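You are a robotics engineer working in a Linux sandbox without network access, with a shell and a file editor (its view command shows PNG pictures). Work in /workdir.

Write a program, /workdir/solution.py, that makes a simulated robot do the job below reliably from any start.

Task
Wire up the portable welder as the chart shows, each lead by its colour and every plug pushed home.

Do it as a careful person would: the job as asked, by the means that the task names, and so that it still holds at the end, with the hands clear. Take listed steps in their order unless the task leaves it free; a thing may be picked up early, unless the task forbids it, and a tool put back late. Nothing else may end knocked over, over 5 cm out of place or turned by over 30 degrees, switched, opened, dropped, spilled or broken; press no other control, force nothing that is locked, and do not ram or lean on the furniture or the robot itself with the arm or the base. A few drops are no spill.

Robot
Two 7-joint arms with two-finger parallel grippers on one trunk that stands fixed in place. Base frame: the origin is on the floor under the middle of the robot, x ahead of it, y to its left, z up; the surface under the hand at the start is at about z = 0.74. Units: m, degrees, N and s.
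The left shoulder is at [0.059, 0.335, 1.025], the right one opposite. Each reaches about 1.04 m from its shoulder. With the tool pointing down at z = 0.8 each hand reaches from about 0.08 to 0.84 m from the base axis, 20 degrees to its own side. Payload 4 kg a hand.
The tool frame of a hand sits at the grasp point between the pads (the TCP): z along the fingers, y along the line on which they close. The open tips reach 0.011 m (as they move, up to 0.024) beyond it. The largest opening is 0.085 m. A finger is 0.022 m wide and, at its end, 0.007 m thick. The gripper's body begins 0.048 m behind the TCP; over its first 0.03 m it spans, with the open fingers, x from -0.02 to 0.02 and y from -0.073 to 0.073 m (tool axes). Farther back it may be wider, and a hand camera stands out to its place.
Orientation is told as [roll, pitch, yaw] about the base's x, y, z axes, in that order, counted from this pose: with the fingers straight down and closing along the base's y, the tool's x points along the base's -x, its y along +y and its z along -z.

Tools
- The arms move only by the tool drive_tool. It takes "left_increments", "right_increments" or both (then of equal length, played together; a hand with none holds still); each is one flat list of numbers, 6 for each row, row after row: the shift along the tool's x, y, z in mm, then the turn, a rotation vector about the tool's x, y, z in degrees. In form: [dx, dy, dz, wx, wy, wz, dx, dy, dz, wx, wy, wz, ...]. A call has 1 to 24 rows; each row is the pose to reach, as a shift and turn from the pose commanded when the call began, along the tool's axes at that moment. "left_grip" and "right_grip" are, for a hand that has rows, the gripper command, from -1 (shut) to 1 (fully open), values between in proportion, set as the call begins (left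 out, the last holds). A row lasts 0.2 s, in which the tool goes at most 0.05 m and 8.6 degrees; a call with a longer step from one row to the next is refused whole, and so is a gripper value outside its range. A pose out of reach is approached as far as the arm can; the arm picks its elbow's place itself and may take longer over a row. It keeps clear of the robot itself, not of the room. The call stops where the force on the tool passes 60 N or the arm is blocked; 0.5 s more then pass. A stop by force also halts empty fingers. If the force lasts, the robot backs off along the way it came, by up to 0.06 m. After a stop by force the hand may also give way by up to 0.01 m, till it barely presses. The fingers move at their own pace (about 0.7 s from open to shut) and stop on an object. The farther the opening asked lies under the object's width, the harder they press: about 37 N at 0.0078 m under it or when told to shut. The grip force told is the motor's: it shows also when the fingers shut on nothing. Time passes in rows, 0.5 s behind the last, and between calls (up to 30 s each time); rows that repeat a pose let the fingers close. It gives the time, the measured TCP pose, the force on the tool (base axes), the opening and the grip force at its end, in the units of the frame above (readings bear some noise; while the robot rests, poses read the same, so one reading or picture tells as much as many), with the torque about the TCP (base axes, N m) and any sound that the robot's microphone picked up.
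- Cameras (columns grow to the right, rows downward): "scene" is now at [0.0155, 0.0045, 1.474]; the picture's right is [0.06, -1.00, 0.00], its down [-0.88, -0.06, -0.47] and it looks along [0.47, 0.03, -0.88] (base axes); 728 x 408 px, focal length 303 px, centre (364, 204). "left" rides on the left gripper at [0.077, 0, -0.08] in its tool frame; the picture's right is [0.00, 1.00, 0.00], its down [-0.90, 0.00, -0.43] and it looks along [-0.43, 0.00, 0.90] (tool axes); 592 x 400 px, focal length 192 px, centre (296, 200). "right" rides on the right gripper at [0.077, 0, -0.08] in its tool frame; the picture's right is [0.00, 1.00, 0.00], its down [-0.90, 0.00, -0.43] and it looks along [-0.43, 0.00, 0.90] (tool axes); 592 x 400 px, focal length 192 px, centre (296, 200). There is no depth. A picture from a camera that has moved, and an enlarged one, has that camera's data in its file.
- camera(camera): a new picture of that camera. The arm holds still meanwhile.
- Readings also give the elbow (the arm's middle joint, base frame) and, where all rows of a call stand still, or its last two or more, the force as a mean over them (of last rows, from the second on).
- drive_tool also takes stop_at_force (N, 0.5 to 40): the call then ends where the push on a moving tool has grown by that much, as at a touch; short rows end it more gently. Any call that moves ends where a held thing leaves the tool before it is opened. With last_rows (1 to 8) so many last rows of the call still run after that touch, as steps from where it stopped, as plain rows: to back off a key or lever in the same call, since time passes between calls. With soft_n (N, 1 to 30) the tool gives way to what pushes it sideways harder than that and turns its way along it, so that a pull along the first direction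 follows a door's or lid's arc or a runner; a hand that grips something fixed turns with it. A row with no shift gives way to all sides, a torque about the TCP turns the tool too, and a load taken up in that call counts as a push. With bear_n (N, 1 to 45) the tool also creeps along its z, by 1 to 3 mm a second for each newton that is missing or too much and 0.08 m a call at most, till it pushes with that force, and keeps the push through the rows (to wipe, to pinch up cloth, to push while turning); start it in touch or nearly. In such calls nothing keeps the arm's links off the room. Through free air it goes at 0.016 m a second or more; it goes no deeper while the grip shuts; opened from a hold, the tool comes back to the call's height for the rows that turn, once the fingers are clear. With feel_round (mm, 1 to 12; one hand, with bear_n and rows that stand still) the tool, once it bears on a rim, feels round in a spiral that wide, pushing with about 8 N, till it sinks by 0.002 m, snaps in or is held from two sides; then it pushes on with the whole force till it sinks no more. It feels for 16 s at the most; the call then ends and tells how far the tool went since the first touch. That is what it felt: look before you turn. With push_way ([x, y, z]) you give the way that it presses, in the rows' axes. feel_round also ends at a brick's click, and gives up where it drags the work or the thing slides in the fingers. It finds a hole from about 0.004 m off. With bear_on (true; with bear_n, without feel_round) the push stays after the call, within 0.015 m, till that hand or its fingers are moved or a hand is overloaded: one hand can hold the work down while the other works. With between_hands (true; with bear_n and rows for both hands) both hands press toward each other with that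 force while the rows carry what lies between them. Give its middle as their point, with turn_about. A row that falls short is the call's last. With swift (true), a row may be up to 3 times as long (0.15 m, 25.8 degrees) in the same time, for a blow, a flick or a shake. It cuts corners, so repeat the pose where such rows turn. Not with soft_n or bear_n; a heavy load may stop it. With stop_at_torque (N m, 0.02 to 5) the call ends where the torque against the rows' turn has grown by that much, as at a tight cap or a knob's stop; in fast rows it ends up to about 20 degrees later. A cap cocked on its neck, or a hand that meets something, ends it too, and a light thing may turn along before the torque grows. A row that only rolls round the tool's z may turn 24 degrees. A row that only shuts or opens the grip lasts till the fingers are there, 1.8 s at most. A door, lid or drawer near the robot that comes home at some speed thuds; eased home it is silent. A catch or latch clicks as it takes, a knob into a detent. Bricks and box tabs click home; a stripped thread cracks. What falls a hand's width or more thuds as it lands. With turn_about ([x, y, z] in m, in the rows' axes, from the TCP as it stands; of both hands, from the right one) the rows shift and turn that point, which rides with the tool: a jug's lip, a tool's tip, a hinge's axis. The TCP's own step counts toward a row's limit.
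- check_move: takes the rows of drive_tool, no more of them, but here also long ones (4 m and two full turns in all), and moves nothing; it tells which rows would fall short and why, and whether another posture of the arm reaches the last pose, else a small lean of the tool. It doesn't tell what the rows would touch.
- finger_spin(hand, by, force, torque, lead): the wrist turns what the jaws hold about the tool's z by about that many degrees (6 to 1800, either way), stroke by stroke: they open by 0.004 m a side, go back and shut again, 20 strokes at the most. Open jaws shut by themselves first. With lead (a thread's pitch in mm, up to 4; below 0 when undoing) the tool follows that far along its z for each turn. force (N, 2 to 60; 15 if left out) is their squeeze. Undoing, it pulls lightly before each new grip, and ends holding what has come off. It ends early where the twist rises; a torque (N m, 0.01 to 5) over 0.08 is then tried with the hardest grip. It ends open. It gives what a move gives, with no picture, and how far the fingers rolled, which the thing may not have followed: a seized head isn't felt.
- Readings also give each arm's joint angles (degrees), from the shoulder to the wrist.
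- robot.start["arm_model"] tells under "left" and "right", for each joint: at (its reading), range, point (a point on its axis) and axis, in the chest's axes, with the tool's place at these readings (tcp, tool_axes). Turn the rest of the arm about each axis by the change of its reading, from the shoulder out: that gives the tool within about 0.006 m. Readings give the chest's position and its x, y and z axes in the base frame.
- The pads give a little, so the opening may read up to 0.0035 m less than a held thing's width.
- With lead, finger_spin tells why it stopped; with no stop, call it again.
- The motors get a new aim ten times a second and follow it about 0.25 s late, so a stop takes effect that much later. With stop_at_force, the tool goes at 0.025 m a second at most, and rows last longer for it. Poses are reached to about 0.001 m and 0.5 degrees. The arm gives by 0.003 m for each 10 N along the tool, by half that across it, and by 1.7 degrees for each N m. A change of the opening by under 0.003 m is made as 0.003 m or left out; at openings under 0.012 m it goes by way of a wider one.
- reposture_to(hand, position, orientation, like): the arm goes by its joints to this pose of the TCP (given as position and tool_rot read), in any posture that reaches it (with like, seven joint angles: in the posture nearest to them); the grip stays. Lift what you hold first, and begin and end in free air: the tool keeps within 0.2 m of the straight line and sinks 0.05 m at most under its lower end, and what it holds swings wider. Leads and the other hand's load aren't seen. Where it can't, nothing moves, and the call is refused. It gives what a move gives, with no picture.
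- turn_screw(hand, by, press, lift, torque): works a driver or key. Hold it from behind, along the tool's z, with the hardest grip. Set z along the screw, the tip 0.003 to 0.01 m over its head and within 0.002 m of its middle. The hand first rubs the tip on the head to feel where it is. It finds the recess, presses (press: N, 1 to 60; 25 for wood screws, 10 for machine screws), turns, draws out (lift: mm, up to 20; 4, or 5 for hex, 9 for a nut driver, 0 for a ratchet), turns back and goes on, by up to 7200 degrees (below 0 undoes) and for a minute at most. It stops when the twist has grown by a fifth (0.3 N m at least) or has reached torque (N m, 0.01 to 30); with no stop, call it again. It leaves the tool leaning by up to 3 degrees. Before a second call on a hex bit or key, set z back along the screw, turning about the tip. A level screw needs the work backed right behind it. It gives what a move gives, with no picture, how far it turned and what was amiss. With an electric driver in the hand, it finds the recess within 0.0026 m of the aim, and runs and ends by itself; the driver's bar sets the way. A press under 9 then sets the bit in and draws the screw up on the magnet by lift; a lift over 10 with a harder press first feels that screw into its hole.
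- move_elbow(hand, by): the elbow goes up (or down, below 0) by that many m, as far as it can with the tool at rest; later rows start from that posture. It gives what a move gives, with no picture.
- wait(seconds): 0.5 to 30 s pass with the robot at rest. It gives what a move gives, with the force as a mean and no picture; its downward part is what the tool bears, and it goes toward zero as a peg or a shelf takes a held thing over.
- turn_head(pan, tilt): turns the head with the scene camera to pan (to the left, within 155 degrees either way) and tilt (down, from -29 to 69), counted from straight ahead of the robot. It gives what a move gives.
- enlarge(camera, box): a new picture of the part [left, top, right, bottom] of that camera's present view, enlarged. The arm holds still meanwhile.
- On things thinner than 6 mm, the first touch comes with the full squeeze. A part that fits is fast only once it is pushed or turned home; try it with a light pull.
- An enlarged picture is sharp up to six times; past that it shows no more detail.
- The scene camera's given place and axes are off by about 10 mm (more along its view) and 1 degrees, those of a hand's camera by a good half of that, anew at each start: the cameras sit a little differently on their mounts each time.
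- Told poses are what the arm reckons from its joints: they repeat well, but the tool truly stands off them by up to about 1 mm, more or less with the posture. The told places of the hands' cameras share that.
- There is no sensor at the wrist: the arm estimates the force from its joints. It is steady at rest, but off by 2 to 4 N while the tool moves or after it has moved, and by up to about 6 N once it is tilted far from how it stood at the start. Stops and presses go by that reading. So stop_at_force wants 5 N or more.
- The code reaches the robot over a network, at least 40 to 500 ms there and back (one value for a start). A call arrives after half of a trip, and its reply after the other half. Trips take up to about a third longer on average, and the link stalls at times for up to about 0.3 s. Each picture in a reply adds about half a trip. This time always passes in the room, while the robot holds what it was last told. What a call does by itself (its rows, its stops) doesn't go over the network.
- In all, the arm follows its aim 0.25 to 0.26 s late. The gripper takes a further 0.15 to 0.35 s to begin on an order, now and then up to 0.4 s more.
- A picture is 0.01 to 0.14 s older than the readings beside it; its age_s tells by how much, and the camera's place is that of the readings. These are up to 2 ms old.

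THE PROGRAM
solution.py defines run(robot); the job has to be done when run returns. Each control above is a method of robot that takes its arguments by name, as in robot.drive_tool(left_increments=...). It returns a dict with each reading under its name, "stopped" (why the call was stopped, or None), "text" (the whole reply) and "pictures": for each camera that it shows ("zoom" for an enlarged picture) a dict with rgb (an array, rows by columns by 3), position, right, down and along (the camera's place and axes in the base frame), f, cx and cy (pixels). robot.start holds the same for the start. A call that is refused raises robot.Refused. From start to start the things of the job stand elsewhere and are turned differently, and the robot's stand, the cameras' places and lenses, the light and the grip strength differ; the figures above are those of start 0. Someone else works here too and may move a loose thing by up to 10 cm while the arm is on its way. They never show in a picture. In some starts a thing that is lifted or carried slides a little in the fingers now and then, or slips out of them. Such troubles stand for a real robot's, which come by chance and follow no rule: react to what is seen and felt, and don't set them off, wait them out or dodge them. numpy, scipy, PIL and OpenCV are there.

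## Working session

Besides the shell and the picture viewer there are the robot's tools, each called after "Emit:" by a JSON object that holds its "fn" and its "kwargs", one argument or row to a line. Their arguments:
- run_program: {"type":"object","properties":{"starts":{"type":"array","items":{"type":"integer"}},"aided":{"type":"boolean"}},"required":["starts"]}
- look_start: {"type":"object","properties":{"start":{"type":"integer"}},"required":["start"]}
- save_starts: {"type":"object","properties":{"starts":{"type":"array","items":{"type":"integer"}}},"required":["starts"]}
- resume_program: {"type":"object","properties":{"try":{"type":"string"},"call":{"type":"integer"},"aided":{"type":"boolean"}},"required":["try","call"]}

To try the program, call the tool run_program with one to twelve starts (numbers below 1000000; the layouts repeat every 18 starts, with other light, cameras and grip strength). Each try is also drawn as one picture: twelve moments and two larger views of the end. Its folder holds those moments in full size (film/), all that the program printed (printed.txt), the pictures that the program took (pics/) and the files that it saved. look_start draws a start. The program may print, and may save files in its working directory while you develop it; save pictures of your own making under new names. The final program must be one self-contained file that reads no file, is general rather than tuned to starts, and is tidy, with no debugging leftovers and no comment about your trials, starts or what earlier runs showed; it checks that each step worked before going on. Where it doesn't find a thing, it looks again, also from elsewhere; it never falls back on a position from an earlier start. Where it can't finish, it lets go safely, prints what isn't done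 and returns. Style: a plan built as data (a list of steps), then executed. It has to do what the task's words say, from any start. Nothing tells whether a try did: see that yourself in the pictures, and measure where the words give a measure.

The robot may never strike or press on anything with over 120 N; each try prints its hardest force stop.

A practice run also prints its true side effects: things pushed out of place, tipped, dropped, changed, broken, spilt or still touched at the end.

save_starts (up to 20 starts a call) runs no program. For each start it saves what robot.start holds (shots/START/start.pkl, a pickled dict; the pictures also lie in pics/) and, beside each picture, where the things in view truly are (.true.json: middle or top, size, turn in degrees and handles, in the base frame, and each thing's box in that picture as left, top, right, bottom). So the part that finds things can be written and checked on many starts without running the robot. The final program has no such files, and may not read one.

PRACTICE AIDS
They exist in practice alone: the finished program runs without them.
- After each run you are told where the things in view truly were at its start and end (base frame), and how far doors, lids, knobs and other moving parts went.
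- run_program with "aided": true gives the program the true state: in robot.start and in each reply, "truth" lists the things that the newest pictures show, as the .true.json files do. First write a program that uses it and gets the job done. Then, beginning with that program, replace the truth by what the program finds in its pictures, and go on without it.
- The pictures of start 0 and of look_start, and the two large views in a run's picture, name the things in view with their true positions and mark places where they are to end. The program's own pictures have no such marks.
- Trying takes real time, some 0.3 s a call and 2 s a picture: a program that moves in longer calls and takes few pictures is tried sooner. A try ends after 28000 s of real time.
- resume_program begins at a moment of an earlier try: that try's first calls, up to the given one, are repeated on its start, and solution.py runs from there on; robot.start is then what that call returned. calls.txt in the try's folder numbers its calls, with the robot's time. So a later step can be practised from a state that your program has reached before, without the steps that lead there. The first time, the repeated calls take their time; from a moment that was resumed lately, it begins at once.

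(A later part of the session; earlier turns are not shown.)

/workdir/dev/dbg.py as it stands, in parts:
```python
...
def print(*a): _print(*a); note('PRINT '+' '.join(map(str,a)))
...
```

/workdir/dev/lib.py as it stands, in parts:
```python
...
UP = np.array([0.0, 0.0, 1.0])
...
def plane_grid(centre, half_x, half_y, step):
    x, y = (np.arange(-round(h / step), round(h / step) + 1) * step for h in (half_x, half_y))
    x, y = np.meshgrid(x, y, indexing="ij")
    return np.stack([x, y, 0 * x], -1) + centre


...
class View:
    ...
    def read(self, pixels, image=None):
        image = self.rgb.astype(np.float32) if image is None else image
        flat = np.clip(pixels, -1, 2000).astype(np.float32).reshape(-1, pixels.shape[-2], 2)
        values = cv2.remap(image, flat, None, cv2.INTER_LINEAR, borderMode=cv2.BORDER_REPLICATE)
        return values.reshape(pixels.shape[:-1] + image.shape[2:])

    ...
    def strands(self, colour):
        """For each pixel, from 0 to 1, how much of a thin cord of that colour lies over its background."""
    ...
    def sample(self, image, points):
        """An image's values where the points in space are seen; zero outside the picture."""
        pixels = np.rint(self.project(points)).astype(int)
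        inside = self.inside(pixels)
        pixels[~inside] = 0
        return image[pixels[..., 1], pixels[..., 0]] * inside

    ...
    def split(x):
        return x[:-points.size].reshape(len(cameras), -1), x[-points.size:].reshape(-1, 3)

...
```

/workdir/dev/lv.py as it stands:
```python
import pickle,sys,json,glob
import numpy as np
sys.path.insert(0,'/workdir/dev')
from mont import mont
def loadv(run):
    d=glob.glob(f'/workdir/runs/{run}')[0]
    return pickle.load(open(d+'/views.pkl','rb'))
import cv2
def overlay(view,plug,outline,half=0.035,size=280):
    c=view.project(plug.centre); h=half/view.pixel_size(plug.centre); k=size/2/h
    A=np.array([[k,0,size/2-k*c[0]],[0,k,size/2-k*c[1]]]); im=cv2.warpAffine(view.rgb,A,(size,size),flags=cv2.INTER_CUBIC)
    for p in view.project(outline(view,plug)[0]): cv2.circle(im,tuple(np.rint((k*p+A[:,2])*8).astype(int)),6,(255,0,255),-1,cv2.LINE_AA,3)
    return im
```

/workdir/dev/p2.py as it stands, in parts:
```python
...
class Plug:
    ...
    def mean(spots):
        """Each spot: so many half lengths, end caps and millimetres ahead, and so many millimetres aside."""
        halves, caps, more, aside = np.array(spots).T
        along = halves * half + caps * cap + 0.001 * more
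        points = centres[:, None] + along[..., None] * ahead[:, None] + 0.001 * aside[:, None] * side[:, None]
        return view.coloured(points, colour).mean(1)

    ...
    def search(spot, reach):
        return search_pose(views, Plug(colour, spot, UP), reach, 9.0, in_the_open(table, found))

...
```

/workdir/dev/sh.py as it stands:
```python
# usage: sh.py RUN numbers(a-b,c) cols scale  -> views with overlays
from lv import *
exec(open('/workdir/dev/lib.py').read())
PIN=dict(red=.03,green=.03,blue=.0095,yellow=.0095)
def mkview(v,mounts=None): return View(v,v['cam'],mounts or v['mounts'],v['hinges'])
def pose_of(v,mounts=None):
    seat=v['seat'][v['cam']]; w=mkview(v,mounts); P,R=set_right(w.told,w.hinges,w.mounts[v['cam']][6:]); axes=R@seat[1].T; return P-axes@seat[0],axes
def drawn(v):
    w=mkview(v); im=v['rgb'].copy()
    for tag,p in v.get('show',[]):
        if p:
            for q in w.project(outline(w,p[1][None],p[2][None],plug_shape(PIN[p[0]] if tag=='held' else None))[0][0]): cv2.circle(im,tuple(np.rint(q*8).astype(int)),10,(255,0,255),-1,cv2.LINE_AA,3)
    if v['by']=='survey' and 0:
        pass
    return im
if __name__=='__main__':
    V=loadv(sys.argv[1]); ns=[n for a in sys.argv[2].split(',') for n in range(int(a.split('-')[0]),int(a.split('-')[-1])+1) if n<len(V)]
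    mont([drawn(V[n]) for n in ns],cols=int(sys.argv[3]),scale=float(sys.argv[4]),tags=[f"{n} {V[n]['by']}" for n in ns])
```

```bash
cd /workdir/runs/028_start2; awk '$1>478 && $1<535' log.txt | cut -c1-220; awk '$1>498 && $1<535' calls.log | cut -c1-260
```

```text
480 route arm=right socket=('welder', 2) style=[78 0.000 0.030 0.000] s=0.000 at=[0.364 -0.206 0.747] gcost=1.2 cost=4.1 tried=1
482 close #70 moved=[-0.228 0.363 0.184] way=[-0.712 0.702 0.021] shares=[1.0 1.0 0.837 1.0] ahead=0.921 reverse=0.411
486 touch short=[0.052 0.179 -0.869] F=[0.300 0.200 4.3] stopped=False
489 grip style=(78, 0, 0.03, 0) width=14.0 force=45
491 held #71 at=[-3.6 0.620 20.8] by=[0.757 0.620 -0.051] slant=77 wy=-0.001 support=0.586
496 carried q=[89 42 22.2 96 33 64 -128] F=[3.1 -0.700 -5.1]
496 held #72 at=[-3.3 0.616 20.3] by=[0.360 -0.004 -0.511] slant=77 wy=0.001 support=0.532
496 socket #73 off=None
501 hole #77 off=[-0.636 0.079 1.1] miss=0.119
501 held #78 at=[-3.7 0.587 20.9] by=[-0.422 -0.030 0.636] slant=77 wy=0.000 support=0.585
507 press n=26 heard=[] went=[-0.496 -0.490 -32] F=[2.8 1.3 -3.0] st=): it sank and bears again, or is held fro
510 press n=26 heard=[] went=[-0.108 0.208 -2.3] F=[1.0 2.8 25.1] st=
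512 press n=2 heard=[] went=[0.505 -0.606 0.697] F=[4.8 2.4 3.3] st=
512 held #79 at=[-3.9 0.491 21.2] by=[-0.143 -0.096 0.316] slant=80 wy=0.000 support=0.455
517 boot proud=5.0 width=8.1
520 press n=34 heard=[] went=[-0.308 0.709 -2.0] F=[-1.5 1.1 34] st=
522 press n=2 heard=[] went=[0.302 -0.004 0.999] F=[3.3 2.1 2.5] st=
524 press n=44 heard=[] went=[-0.913 0.715 -2.1] F=[-0.900 2.3 43] st=
526 press n=2 heard=[] went=[0.908 -0.711 1.7] F=[4.6 2.6 3.7] st=
526 seated top=1.1 width=8.1
500.6 find_socket drive r n8 cmd=[72 6.1 -16.7] got=[72 5.8 -16.8] F=[0.6, 1.6, -4.3] T=[-0.55, -0.6, 0.1] w=14.0 p=[0.437 0.011 0.882] q=[93 67 32 85 43 73 -137]  
502.8 line_up drive r n5 cmd=[-0.9 0.7 -12.5] got=[-0.4 0.4 -12.5] F=[0.6, 1.4, -3.9] T=[-0.42, -0.53, 0.13] w=14.0 p=[0.436 0.012 0.869] q=[93 68 32 85 42 73 -138]  
507.3 press drive r n2 cmd=[0.0 0.0 0.0] got=[-0.5 -0.5 -32] F=[2.8, 1.3, -3.0] T=[-0.44, -0.46, 0.02] w=13.7 p=[0.436 0.011 0.837] q=[93 73 32 82 41 73 -140]  stopped in row 2 (right hand): it sank and bears again, or is held from two sides; the com
509.9 press drive r n10 cmd=[0.0 0.0 0.0] got=[-0.1 0.2 -2.3] F=[1.0, 2.8, 25.1] T=[-0.95, -0.75, -0.12] w=13.7 p=[0.436 0.011 0.835] q=[93 75 32 81 41 74 -141]  
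511.7 press drive r n6 cmd=[0.0 0.0 0.0] got=[0.5 -0.6 0.7] F=[4.8, 2.4, 3.3] T=[-0.86, -0.82, -0.1] w=13.7 p=[0.436 0.011 0.836] q=[93 74 32 82 41 73 -140]  
514.0 press_shoulder drive r n2 cmd=[0.0 0.0 0.0] got=[-0.1 0.1 0.1] F=[2.1, 2.0, -4.6] T=[-0.65, -0.71, 0.03] w=24.4 p=[0.436 0.011 0.836] q=[93 74 32 82 41 73 -140]  
515.7 press_shoulder drive r n5 cmd=[1.7 -1.2 25.9] got=[0.6 -2.1 22.2] F=[1.7, 0.9, -5.5] T=[-0.63, -0.64, -0.05] w=24.4 p=[0.437 0.009 0.858] q=[93 70 32 84 42 73 -139]  
517.3 press_shoulder drive r n2 cmd=[0.0 0.0 0.0] got=[0.7 0.6 0.7] F=[4.3, 1.6, -3.7] T=[-0.61, -0.72, 0.02] w=8.1 p=[0.437 0.009 0.859] q=[93 71 32 84 42 73 -139]  
519.9 press drive r n10 cmd=[0.0 0.0 0.0] got=[-0.3 0.7 -2.0] F=[-1.5, 1.1, 33.6] T=[-0.96, -1.09, -0.06] w=8.1 p=[0.437 0.010 0.857] q=[93 73 33 82 42 74 -140]  
521.7 press drive r n6 cmd=[0.0 0.0 0.0] got=[0.3 -0.0 1.0] F=[3.3, 2.1, 2.5] T=[-0.74, -0.8, 0.07] w=8.1 p=[0.437 0.010 0.858] q=[93 72 33 83 41 74 -139]  
524.3 press drive r n10 cmd=[0.0 0.0 0.0] got=[-0.9 0.7 -2.1] F=[-0.9, 2.3, 42.8] T=[-1.23, -1.4, -0.12] w=8.1 p=[0.436 0.011 0.856] q=[94 75 34 80 41 76 -141]  
526.2 press drive r n6 cmd=[0.0 0.0 0.0] got=[0.9 -0.7 1.7] F=[4.6, 2.6, 3.7] T=[-0.58, -0.78, -0.22] w=8.1 p=[0.437 0.010 0.857] q=[93 73 33 82 41 75 -139]  
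528.0 press_shoulder drive r n2 cmd=[0.0 0.0 0.0] got=[-0.0 -0.0 0.2] F=[2.4, 2.3, -4.0] T=[-0.52, -0.61, -0.14] w=24.4 p=[0.437 0.010 0.858] q=[93 73 33 82 41 75 -139]  
529.6 push_in drive r n5 cmd=[-31 25.0 6.4] got=[-32 25.1 2.8] F=[2.7, 0.7, -4.4] T=[-0.49, -0.55, -0.11] w=24.4 p=[0.405 0.035 0.860] q=[95 73 32 78 39 80 -136]  
532.5 withdraw drive r n11 cmd=[-15.2 12.5 179] got=[-15.4 12.1 180] F=[0.5, 0.1, -4.1] T=[-0.4, -0.4, 0.03] w=24.4 p=[0.390 0.047 1.0] q=[83 34 21.7 75 27.2 83 -109]  
```

```bash
cd /workdir/runs/028_start17; awk '$1>326 && $1<380' log.txt | cut -c1-220; awk '$1>346 && $1<380' calls.log | cut -c1-260; cat /workdir/dev/mv.py
```

```text
328 route arm=right socket=('welder', 1) style=[78 0.000 0.022 0.000] s=0.000 at=[0.291 0.155 0.747] gcost=0.545 cost=2.4 tried=1
330 close #52 moved=[-0.276 -0.020 0.270] way=[-0.387 -0.922 0.001] shares=[1.0 0.980 0.980 0.714] ahead=1.0 reverse=0.467
334 touch short=[0.650 0.205 0.127] F=[0.900 -0.500 6.7] stopped=False
337 grip style=(78, 0, 0.022, 0) width=13.9 force=39
339 held #53 at=[-5.6 0.658 22.2] by=[-1.4 0.658 0.151] slant=78 wy=-0.003 support=0.684
344 carried q=[50 57 -51 94 95 83 -130] F=[2.3 -3.6 1.5]
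344 held #54 at=[-4.3 0.632 20.8] by=[1.3 -0.026 -1.4] slant=78 wy=0.002 support=0.625
344 socket #55 off=None
348 nohole #59 
348 held #60 at=[-5.1 0.700 21.5] by=[-0.758 0.069 0.732] slant=79 wy=0.002 support=0.636
355 press n=26 heard=[] went=[-0.790 -2.6 -11.8] F=[5.8 -2.6 2.7] st=): it sank and bears again, or is held fro
358 press n=26 heard=[] went=[-0.996 -0.111 -1.1] F=[4.6 -4.5 25.8] st=
359 press n=2 heard=[] went=[1.9 -0.276 2.1] F=[8.7 -1.2 2.2] st=
359 held #61 at=[-5.5 0.665 21.9] by=[-0.352 -0.035 0.375] slant=78 wy=-0.000 support=0.682
365 boot proud=5.0 width=7.7
368 press n=34 heard=[] went=[0.109 0.887 -2.0] F=[1.2 -5.4 34] st=
369 press n=2 heard=[] went=[-1.2 -2.1 0.810] F=[5.7 -0.500 1.6] st=
372 press n=44 heard=['snap'] went=[-3.3 0.580 -2.8] F=[-0.600 -5.0 43] st=
374 press n=2 heard=['snap'] went=[0.191 -3.0 1.2] F=[5.8 0.300 1.6] st=
374 seated top=1.2 width=7.7
348.5 find_socket drive r n8 cmd=[58 -45 -17.1] got=[57 -46 -17.2] F=[2.4, -3.0, 1.1] T=[0.19, -0.06, 0.5] w=13.9 p=[0.444 0.136 0.863] q=[58 67 -32 104 116 1 -157]  
350.8 line_up drive r n5 cmd=[-0.3 0.7 -13.3] got=[-0.5 1.1 -13.6] F=[4.2, -4.1, 1.3] T=[0.12, -0.07, 0.79] w=13.9 p=[0.443 0.137 0.849] q=[59 69 -31 103 117 1 -158]  
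355.0 press drive r n2 cmd=[0.0 0.0 0.0] got=[-0.8 -2.6 -11.8] F=[5.8, -2.6, 2.7] T=[0.08, -0.01, 0.57] w=13.9 p=[0.442 0.135 0.837] q=[60 72 -29.3 102 118 102 -161]  stopped in row 2 (right hand): it sank and bears again, or is held from two sides; the com
357.6 press drive r n10 cmd=[0.0 0.0 0.0] got=[-1.0 -0.1 -1.1] F=[4.6, -4.5, 25.8] T=[0.13, -0.41, 0.57] w=13.9 p=[0.441 0.135 0.836] q=[61 73 -28.4 102 119 104 -163]  
359.4 press drive r n6 cmd=[0.0 0.0 0.0] got=[1.9 -0.3 2.1] F=[8.7, -1.2, 2.2] T=[0.29, -0.13, 0.75] w=13.9 p=[0.443 0.134 0.838] q=[59 71 -30 104 118 101 -161]  
361.7 press_shoulder drive r n2 cmd=[0.0 0.0 0.0] got=[-0.1 -0.0 -0.0] F=[4.6, -3.4, 1.8] T=[0.24, 0.06, 0.62] w=23.5 p=[0.443 0.134 0.838] q=[59 71 -30 103 118 101 -161]  
363.3 press_shoulder drive r n5 cmd=[4.0 1.8 22.8] got=[3.2 0.7 21.9] F=[4.6, -3.4, 0.8] T=[0.18, -0.06, 0.61] w=23.5 p=[0.446 0.135 0.860] q=[58 67 -31 104 117 99 -158]  
364.9 press_shoulder drive r n2 cmd=[0.0 0.0 0.0] got=[-0.1 0.4 -0.1] F=[4.8, -2.3, 1.0] T=[0.23, -0.03, 0.63] w=7.7 p=[0.446 0.136 0.860] q=[58 67 -31 104 117 99 -158]  
367.5 press drive r n10 cmd=[0.0 0.0 0.0] got=[0.1 0.9 -2.0] F=[1.2, -5.4, 34.3] T=[0.13, -0.39, 0.78] w=7.7 p=[0.446 0.136 0.858] q=[59 69 -29.7 104 119 101 -161]  
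369.4 press drive r n6 cmd=[0.0 0.0 0.0] got=[-1.2 -2.1 0.8] F=[5.7, -0.5, 1.6] T=[0.32, 0.07, 0.67] w=7.7 p=[0.445 0.134 0.859] q=[58 67 -31 106 118 99 -160]  
371.9 press drive r n10 cmd=[0.0 0.0 0.0] got=[-3.3 0.6 -2.8] F=[-0.6, -5.0, 43.4] T=[0.22, -0.65, 0.52] w=7.7 p=[0.442 0.135 0.856] q=[60 70 -29.1 104 118 102 -163] snap 
373.8 press drive r n6 cmd=[0.0 0.0 0.0] got=[0.2 -3.0 1.2] F=[5.8, 0.3, 1.6] T=[0.32, -0.04, 0.57] w=7.7 p=[0.442 0.132 0.858] q=[59 68 -30 106 117 1 -160]  
375.4 press_shoulder drive r n2 cmd=[0.0 0.0 0.0] got=[-1.9 -1.2 -1.4] F=[3.7, -3.3, 1.7] T=[0.17, 0.15, 0.66] w=24.0 p=[0.440 0.131 0.856] q=[59 68 -30 106 117 1 -160]  
377.0 push_in drive r n5 cmd=[-39 -4.4 7.9] got=[-39 -4.8 8.3] F=[5.2, -4.6, 0.9] T=[0.21, 0.05, 0.74] w=24.0 p=[0.401 0.126 0.864] q=[62 67 -33 108 113 103 -163]  
379.7 withdraw drive r n10 cmd=[-19.5 -2.2 176] got=[-19.9 -1.1 176] F=[2.8, -2.8, 0.4] T=[0.33, 0.32, 0.43] w=24.0 p=[0.382 0.125 1.0] q=[38 35 -58 90 71 79 -106]  
# mv.py cols scale RUN:n,n RUN:n ...
from sh import *
ims=[];tags=[]
for a in sys.argv[3:]:
    name,sel=a.split(':'); V=loadv(name)
    for n in [n for a in sel.split(',') for n in range(int(a.split('-')[0]),int(a.split('-')[-1])+1) if n<len(V)]:
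        ims.append(drawn(V[n])); tags.append(f"{name[4:]} {n} {V[n]['by']} {V[n]['t']:.0f}")
mont(ims,cols=int(sys.argv[1]),scale=float(sys.argv[2]),tags=tags)
```

```bash
cd /workdir/dev; python3 mv.py 3 0.9 028_start2:73,77,78,79 028_start17:59,61
```

```text
(no output)
```

View /workdir/v/a.png

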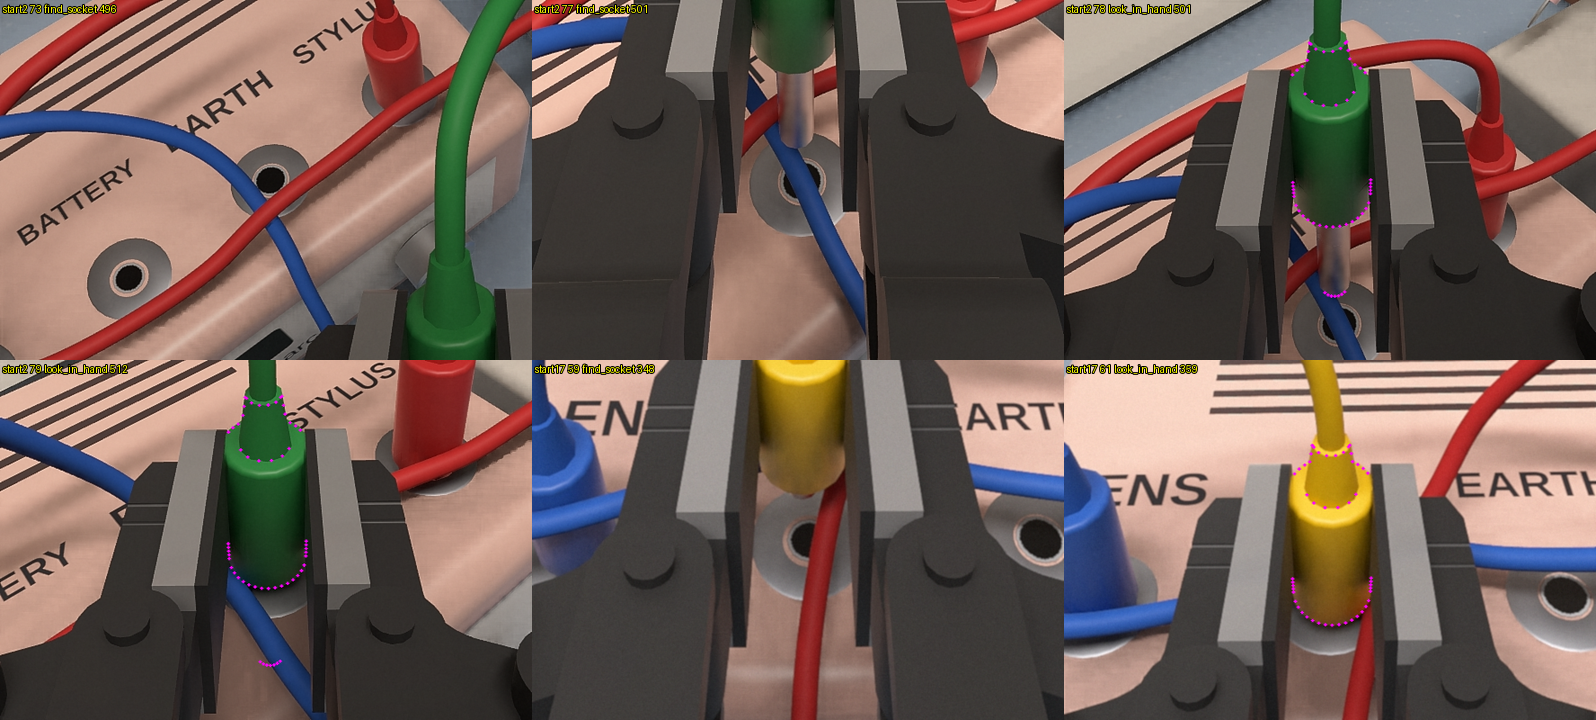

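```bash
cd /workdir/dev; cat off.py sh.py sv.py; ls ../runs | tr '\n' ' '; cat p2c.py | tail -14; head -22 p2b.py
```

```text
# offline helpers: bench + arms from a saved survey
import sys,time
from sh import *
class FakeArm:
    def __init__(s,st,name):
        s.name,s.side=name,SIDE[name]; s.chain=Chain(st['arm_model'][name],np.array(st['chest position'])); s.shoulder=s.chain.points[1]
def survey_of(name,k,refind=False):
    V=loadv(name); S=[i for i,v in enumerate(V) if v['by']=='survey' and v['cam']=='scene']; i=S[int(k)]
    views=[mkview(v) for v in V[i:i+3]]; b0=V[i]['bench']; b=Bench(b0['table'],dict(b0['sockets']),dict(b0['yaws'])); b.filled=dict(b0['filled'])
    if refind:
        for d in BLOCKS:
            t=time.time(); old=b.middle(d),b.yaws[d]
            if find_again(views,b,d) or time.time()-t>0.8: print('   ',name,k,d,'moved',(1000*(b.middle(d)-old[0])).round(1),np.degrees(b.yaws[d]-old[1]).round(1),f'{time.time()-t:.1f}s')
    for colour in HUE:
        seated=[b.seated(s,colour) for s,o in b.filled.items() if o==colour]
        loose=find_plugs(views,colour,b.table,seated)[:2-len(seated)] if len(seated)<2 else []
        b.loose+=loose; b.cords[colour]=[trace_cord(views,p,b.table) for p in seated+loose]
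    st=pickle.load(open(f"../shots/{int(name.split('start')[1])%18}/start.pkl",'rb'))
    return views,b,[FakeArm(st,h) for h in HANDS],len(S)
# usage: sh.py RUN numbers(a-b,c) cols scale  -> views with overlays
from lv import *
exec(open('/workdir/dev/lib.py').read())
PIN=dict(red=.03,green=.03,blue=.0095,yellow=.0095)
def mkview(v,mounts=None): return View(v,v['cam'],mounts or v['mounts'],v['hinges'])
def pose_of(v,mounts=None):
    seat=v['seat'][v['cam']]; w=mkview(v,mounts); P,R=set_right(w.told,w.hinges,w.mounts[v['cam']][6:]); axes=R@seat[1].T; return P-axes@seat[0],axes
def drawn(v):
    w=mkview(v); im=v['rgb'].copy()
    for tag,p in v.get('show',[]):
        if p:
            for q in w.project(outline(w,p[1][None],p[2][None],plug_shape(PIN[p[0]] if tag=='held' else None))[0][0]): cv2.circle(im,tuple(np.rint(q*8).astype(int)),10,(255,0,255),-1,cv2.LINE_AA,3)
    if v['by']=='survey' and 0:
        pass
    return im
if __name__=='__main__':
    V=loadv(sys.argv[1]); ns=[n for a in sys.argv[2].split(',') for n in range(int(a.split('-')[0]),int(a.split('-')[-1])+1) if n<len(V)]
    mont([drawn(V[n]) for n in ns],cols=int(sys.argv[3]),scale=float(sys.argv[4]),tags=[f"{n} {V[n]['by']}" for n in ns])
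# sv.py RUN... : survey scene views
import sys
from lv import *
ims=[];tags=[]
cam=sys.argv[3]
for run in sys.argv[4:]:
    name,_,sel=run.partition(':')
    V=loadv(name); S=[(i,v) for i,v in enumerate(V) if v['by']=='survey' and (v['cam']==cam or cam=='all')]
    if sel: S=[S[int(k)] for k in sel.split(',')]
    for i,v in S: ims.append(v['rgb']); tags.append(f"{name} #{i} t={v['t']:.0f}")
mont(ims,cols=int(sys.argv[1]),scale=float(sys.argv[2]),tags=tags)
002_start1 003_start0 004_start0 005_start0 006_start0 007_start0 008_start0 008_start13 008_start15 008_start17 008_start7 008_start9 009_start9 010_start13 011_start13 011_start9 012_start0 012_start1 012_start2 012_start3 012_start4 012_start5 013_start4 014_start4 015_start4 016_start3 017_start1 018_start1 019_start1 020_start4 021_start4 022_start0 022_start13 022_start2 022_start3 022_start4 022_start7 023_start1 023_start10 023_start11 023_start12 023_start14 023_start15 023_start16 023_start2 023_start5 023_start6 023_start8 023_start9 024_start1 025_start8 026_start15 027_start12 027_start15 027_start2 027_start9 028_start14 028_start17 028_start2 028_start6 028_start7             break
    return best[1]


def finely(cords):
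    """Points along the cords, a quarter of a step apart."""
    return np.concatenate([np.zeros((0, 3))] + [np.linspace(c[:-1], c[1:], 4, endpoint=False).reshape(-1, 3) for c in cords])


def lies_on(view, cords, upper, lower):
    """Whether the lead of the upper colour is the one that shows where the two cross."""
    points, others = finely(cords[upper]), finely(cords[lower])
    crossings = points[(cdist(view.project(points), view.project(others)) < 1.0).any(1)]
    return (view.sample(view.strands(upper), crossings) - view.sample(view.strands(lower), crossings)).sum() > 0.5


# ---------------------------------------------------------------- the bench

def nearest_point(rays):
    """The point nearest to the rays (place, way), and its greatest distance from one of them."""
    flats = [np.eye(3) - np.outer(way, way) for _, way in rays]
    point = np.linalg.lstsq(sum(flats), sum(flat @ place for flat, (place, _) in zip(flats, rays)), rcond=None)[0]
    return point, max(np.linalg.norm(flat @ (point - place)) for flat, (place, _) in zip(flats, rays))


def device_sockets(views, row, table):
    """Sockets off the welder that two cameras or more see: a list of (place, [(view, pixel)])."""
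    middle = np.r_[row.mean(0)[:2], table + SOCKET_HEIGHT["stylus"]]
    seen = [(view, view.project(place)) for view in views for place in find_sockets(view, middle, 0.16, 0.45, 20)]
    seen = [(view, pixel) for view, pixel in seen
            if np.linalg.norm(view.at_height(pixel, row[0, 2]) - row, axis=1).min() > 0.01]
    groups = []
    for (a, at_a), (b, at_b) in combinations(seen, 2):
        place, miss = nearest_point([a.ray(at_a), b.ray(at_b)])
        if a.camera != b.camera and miss < 0.004 and abs(place[2] - middle[2]) < 0.02:
            group = [(view, pixel) for view, pixel in seen
```

```bash
cd /workdir/dev; cat > t36.py <<'E'
# cords in the column over free sockets, per survey
from off import *
import glob,collections
CH={'blue':(0,'lens'),'yellow':(1,'battery'),'green':(2,'earth'),'red':(3,'stylus')}
cnt=collections.Counter(); tot=0
for d in sorted(glob.glob('/workdir/runs/02[23478]*')):
    name=d.split('/')[-1]
    try: V=loadv(name)
    except Exception: continue
    S=[i for i,v in enumerate(V) if v['by']=='survey' and v['cam']=='scene']; last=None; out=[]
    for k,i in enumerate(S):
        b0=V[i]['bench']; key=tuple(sorted(b0['filled']))
        if key==last or not key: continue
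        last=key; views=[mkview(v) for v in V[i:i+3]]
        for s,p in b0['sockets'].items():
            if s in b0['filled']: continue
            tot+=1
            g=plane_grid(p,0.009,0.009,0.0015).reshape(-1,3); g=g[np.linalg.norm(g-p,axis=1)<0.009]
            pts=(g[None]+np.arange(0.001,0.06,0.0015)[:,None,None]*UP).reshape(-1,3)
            for c in set(b0['filled'].values()):
                sc=np.min([v.sample(v.strands(c),pts) for v in views],axis=0)
                if sc.max()>0.45:
                    q=pts[sc>0.8*sc.max()].mean(0)-p
                    ends=[x[0] for x,o in b0['filled'].items() if o==c]
                    st='both' if len(ends)==2 else 'welder' if ends[0]=='welder' else 'device'
                    cnt[st,s[0]=='welder']+=1
                    out.append(f"{k}:{s[0][:3]}{s[1]}<{c}/{st} r{1000*np.linalg.norm(q[:2]):.0f} h{1000*q[2]:.0f}")
    order=''.join(n[0][0].upper() for n,_ in sorted(((s,p) for s,p in V[S[0]]['bench']['sockets'].items() if s[1]==0),key=lambda x:-x[1][1])) if S else ''
    print(name,order,' | '.join(out))
print(cnt,tot)
E
python3 t36.py
```

```text
022_start0 BLWSE 
022_start13 BLWSE 3:wel1<blue/welder r5 h58 | 3:wel2<blue/welder r6 h54
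022_start2 BLWSE 1:wel2<blue/welder r9 h50 | 8:wel1<red/welder r6 h45 | 13:sty0<red/welder r6 h41 | 13:sty0<green/welder r3 h58 | 15:sty0<red/welder r6 h23 | 16:sty0<red/welder r6 h22 | 17:sty0<red/welder r6 h22 | 18:sty0<red/welder r7 h23
022_start3 BLWSE 2:wel1<red/both r8 h32 | 3:wel1<red/both r8 h32 | 4:wel1<red/both r8 h32 | 5:wel1<red/both r8 h31
022_start4 BLWSE 
022_start7 BLWSE 2:wel1<red/both r4 h16 | 2:wel2<red/both r3 h25 | 3:wel2<red/both r2 h26 | 5:wel2<red/both r2 h27 | 6:wel2<red/both r2 h26
023_start1 BLWSE 2:wel2<blue/both r8 h18 | 3:wel2<blue/both r7 h17 | 4:wel2<blue/both r7 h19
023_start10 BLWSE 1:wel1<blue/welder r8 h60 | 1:wel3<blue/welder r8 h19 | 4:wel1<red/both r3 h30 | 5:wel1<red/both r5 h34 | 5:wel1<blue/both r7 h36 | 6:wel1<red/both r7 h33 | 6:wel1<blue/both r7 h35 | 7:wel1<red/both r7 h32 | 7:wel1<blue/both r7 h35
023_start11 BLWSE 1:wel1<blue/welder r7 h57 | 1:wel2<blue/welder r7 h40 | 1:wel3<blue/welder r5 h31 | 2:wel2<blue/both r8 h24 | 3:wel2<blue/both r7 h23 | 4:wel1<red/both r8 h38 | 4:wel2<blue/both r6 h33 | 5:wel1<blue/both r7 h43 | 6:wel1<blue/both r7 h42
023_start12 BLWSE 6:wel0<yellow/both r2 h50
023_start14 BLWSE 
023_start15 BLWSE 1:wel2<red/welder r9 h53
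023_start16 BLWSE 1:wel1<blue/welder r2 h55 | 1:wel2<blue/welder r1 h39 | 1:wel3<blue/welder r5 h23 | 1:sty0<blue/welder r2 h26 | 2:wel1<blue/both r7 h57 | 3:wel1<blue/both r7 h57 | 4:wel1<blue/both r7 h55
023_start2 BLWSE 5:wel1<blue/both r8 h51 | 6:wel1<blue/both r6 h44 | 6:wel2<red/both r5 h3 | 7:wel1<blue/both r3 h48 | 7:wel2<red/both r5 h3 | 8:wel1<blue/both r8 h42
023_start5 BLWSE 2:wel2<blue/both r2 h22 | 3:wel2<blue/both r3 h20 | 4:wel1<red/both r6 h28 | 4:wel2<blue/both r3 h24 | 5:wel2<blue/both r1 h23 | 6:wel2<blue/both r1 h23
023_start6 BLWSE 2:wel1<red/both r4 h24 | 3:wel1<red/both r4 h23 | 3:wel1<blue/welder r6 h57 | 3:wel2<blue/welder r2 h48 | 4:wel1<red/both r8 h19 | 4:wel1<blue/both r6 h36 | 4:wel2<blue/both r6 h29 | 5:wel1<red/both r4 h24 | 6:wel1<red/both r4 h24
023_start8 BLWSE 2:wel1<red/both r9 h44 | 3:wel1<red/both r7 h36 | 3:wel1<blue/welder r1 h53 | 3:wel2<blue/welder r7 h41 | 4:wel1<red/both r7 h38 | 4:wel1<blue/both r4 h57 | 5:wel1<red/both r2 h30 | 5:wel1<blue/both r7 h53 | 6:wel1<red/both r2 h29 | 6:wel1<blue/both r8 h54
023_start9 BLWSE 2:wel1<blue/both r9 h58 | 2:wel2<blue/both r7 h23 | 4:wel1<blue/both r8 h38 | 5:wel1<blue/both r6 h29 | 6:wel1<blue/both r8 h35
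027_start12 BLWSE 2:wel0<red/welder r5 h33 | 2:wel1<red/welder r8 h28 | 2:wel2<red/welder r7 h55 | 4:wel0<yellow/welder r7 h57 | 4:len0<yellow/welder r8 h17
027_start15 BLWSE 3:wel1<red/welder r7 h36 | 3:wel2<red/welder r5 h59 | 4:wel2<red/both r8 h60 | 5:wel1<red/both r7 h59 | 5:wel1<blue/welder r8 h56 | 5:wel2<red/both r2 h58 | 5:wel2<blue/welder r5 h34 | 6:wel1<red/both r7 h58 | 6:wel1<blue/both r8 h52 | 6:wel2<red/both r2 h57 | 7:wel2<red/both r6 h57 | 7:wel2<blue/both r9 h22 | 8:wel2<red/both r6 h57 | 8:wel2<blue/both r9 h22
027_start2 BLWSE 10:wel1<red/both r8 h24 | 11:wel1<red/both r8 h23 | 12:wel1<red/both r6 h23
027_start9 BLWSE 
028_start14 BLWSE 3:wel1<blue/both r9 h17 | 3:wel2<blue/both r8 h48 | 4:wel1<blue/both r9 h17 | 5:wel2<blue/both r9 h47
028_start17 BLWSE 2:wel1<red/both r8 h36 | 3:wel1<red/both r9 h34 | 3:wel1<blue/welder r2 h55 | 3:wel2<blue/welder r3 h50 | 4:wel1<blue/both r3 h1 | 6:wel2<blue/both r4 h18 | 7:wel2<blue/both r4 h18
028_start2 BLWSE 3:wel1<blue/welder r7 h59 | 3:wel2<blue/welder r8 h39 | 6:wel2<blue/both r9 h36 | 7:wel2<blue/both r9 h36 | 8:wel1<red/both r3 h17
028_start6 BLWSE 4:wel1<blue/welder r2 h59 | 4:wel2<blue/welder r9 h56 | 5:wel1<blue/both r8 h44
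028_start7 BLWSE 
Counter({('both', True): 87, ('welder', True): 31, ('welder', False): 8}) 753
```

```bash
cd /workdir/dev; python3 sv.py 3 0.72 scene 028_start2:-1 028_start6:-1 028_start14:-1 028_start17:-1 027_start9:-1 027_start12:-1 027_start15:-1 023_start5:-1 023_start8:-1; grep -h "order" ../runs/02[378]*/log.txt | cut -d' ' -f3- | sort | uniq -c
```

```text
      2 order=['blue', 'green', 'red', 'yellow']
      8 order=['blue', 'red', 'green', 'yellow']
      2 order=['blue', 'red', 'yellow', 'green']
      3 order=['red', 'blue', 'green', 'yellow']
      3 order=['red', 'blue', 'yellow', 'green']
      2 order=['red', 'yellow', 'blue', 'green']
      1 order=['red', 'yellow', 'green', 'blue']
```

View /workdir/v/a.png

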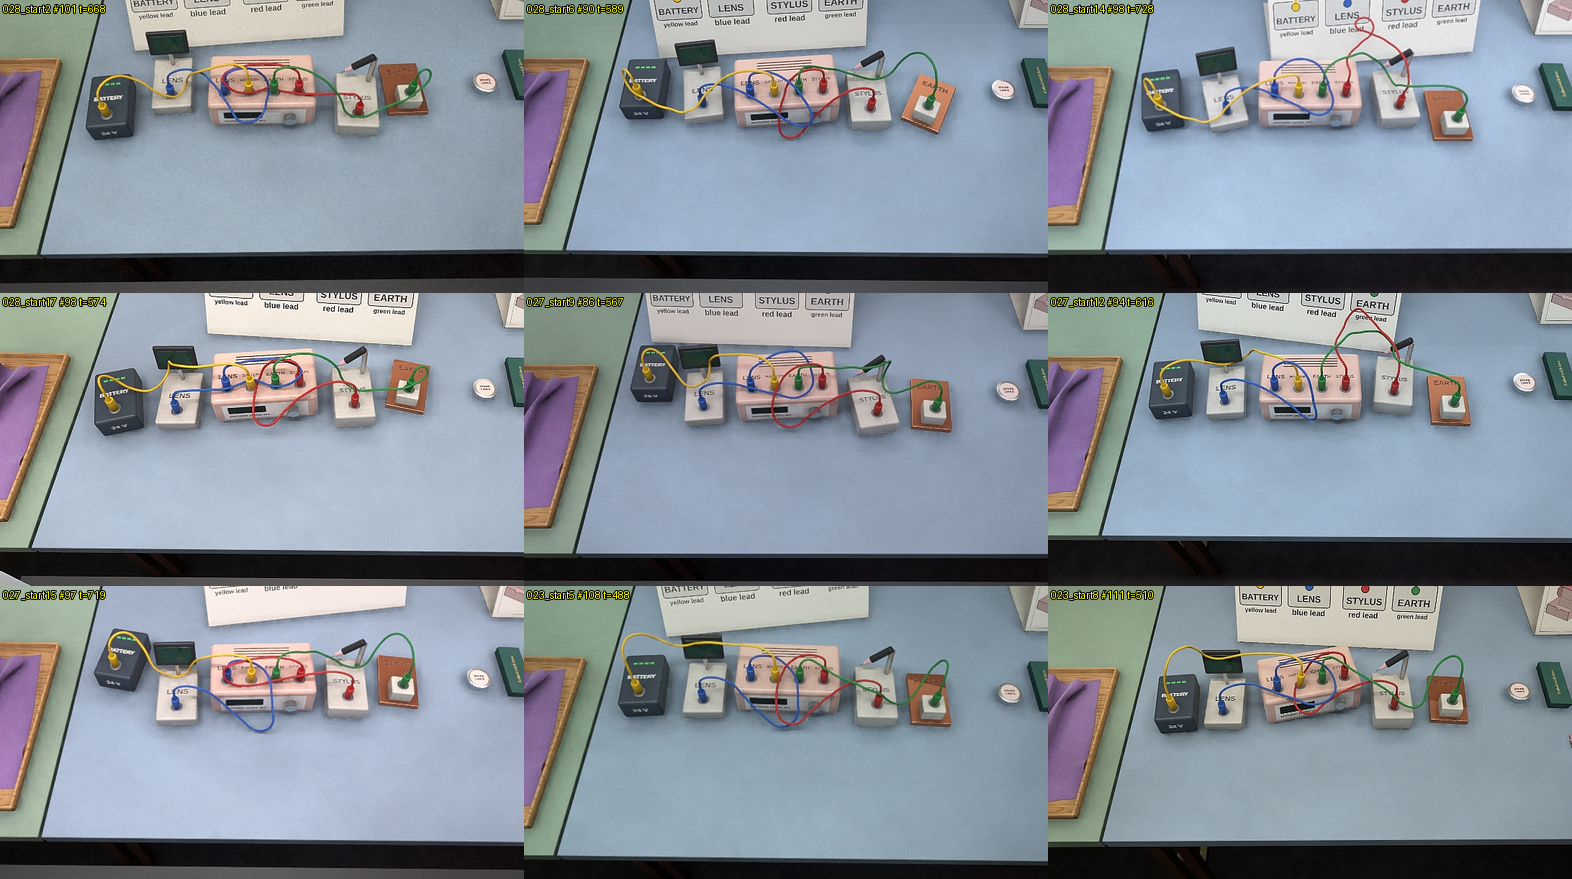

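```bash
cd /workdir/dev; cat > t37.py <<'E'
import glob,re
n=0
for d in sorted(glob.glob('/workdir/runs/02[3-9]*'))+sorted(glob.glob('/workdir/runs/0[3-9]*')):
    L=open(d+'/log.txt').read().split('\n'); sock=None; seq=[]; first=True
    def flush():
        if seq and 'snap' not in seq[0]: print(d.split('/')[-1],sock,' '.join(seq)[:230])
    for l in L:
        if ' route ' in l: flush(); seq=[]; sock=re.search(r'socket=(.*?) style',l); sock=sock and sock.group(1)
        m=re.search(r"press n=(\d+) heard=\[(.*?)\] went=\[(\S+) (\S+) (\S+)\]",l)
        if m and m.group(1)!='2':
            n+=not seq; seq.append(f"{m.group(1)}N{'/snap' if 'snap' in m.group(2) else ''}({m.group(5)})")
        if 'boot' in l and seq: seq.append('w'+l.split('width=')[1][:4])
    flush()
print(n)
E
python3 t37.py; grep -n "snap" ../runs/028_start6/calls.txt | head -3; tail -3 ../runs/028_start2/calls.txt | cut -c1-200
```

```text
345 668.1 s enlarge
346 668.3 s enlarge
347 668.5 s enlargeTraceback (most recent call last):
  File "/workdir/dev/t37.py", line 4, in <module>
    L=open(d+'/log.txt').read().split('\n'); sock=None; seq=[]; first=True
      ~~~~^^^^^^^^^^^^^^
FileNotFoundError: [Errno 2] No such file or directory: '/workdir/runs/024_start1/log.txt'
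```

```bash
cd /workdir/dev; sed -i "s/^    L=open/    if not glob.glob(d+'\/log.txt'): continue\n    L=open/" t37.py; python3 t37.py; awk '$2>470 && $2<505' ../runs/028_start2/calls.txt | cut -c1-60 | tr '\n' ';'; echo; awk '$2>315 && $2<352' ../runs/028_start17/calls.txt | cut -c1-60| tr '\n' ';'
```

```text
027_start12 ('lens', 0) 26N(-9.2) 26N/snap(-5.0) w7.9 34N/snap(-1.9)
028_start17 ('welder', 1) 26N(-11.8) 26N(-1.1) w7.7 34N(-2.0) 44N/snap(-2.8)
028_start17 ('welder', 2) 26N(-33) 26N/snap(-3.4) w6.5 34N/snap(-1.2)
028_start2 ('welder', 2) 26N(-32) 26N(-2.3) w8.1 34N(-2.0) 44N(-2.1)
028_start6 ('battery', 0) 26N(-8.2) 26N/snap(-4.0) w6.4 34N/snap(-0.808)
68
235 470.3 s reposture_to;236 472.4 s drive_tool;237 472.5 s enlarge;238 472.6 s enlarge;239 472.8 s enlarge;240 479.5 s reposture_to;241 479.6 s check_move;242 481.8 s drive_tool;243 481.9 s enlarge;244 483.3 s drive_tool;245 486.1 s drive_tool;246 487.3 s drive_tool;247 488.9 s drive_tool;248 490.9 s drive_tool;249 491.1 s enlarge;250 491.7 s check_move;251 496.1 s drive_tool;252 496.2 s enlarge;253 496.6 s enlarge;254 496.8 s enlarge;255 496.9 s enlarge;256 497.1 s enlarge;257 500.6 s drive_tool;258 500.7 s enlarge;259 500.9 s enlarge;260 502.8 s drive_tool;
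167 316.6 s drive_tool;168 316.7 s enlarge;169 316.9 s enlarge;170 317.1 s enlarge;171 327.6 s reposture_to;172 327.8 s check_move;173 330.0 s drive_tool;174 330.1 s enlarge;175 331.4 s drive_tool;176 334.2 s drive_tool;177 335.4 s drive_tool;178 337.1 s drive_tool;179 339.1 s drive_tool;180 339.2 s enlarge;181 339.8 s check_move;182 343.6 s drive_tool;183 343.7 s enlarge;184 344.2 s enlarge;185 344.4 s enlarge;186 344.5 s enlarge;187 344.7 s enlarge;188 348.5 s drive_tool;189 348.6 s enlarge;190 348.8 s enlarge;191 350.8 s drive_tool;
```

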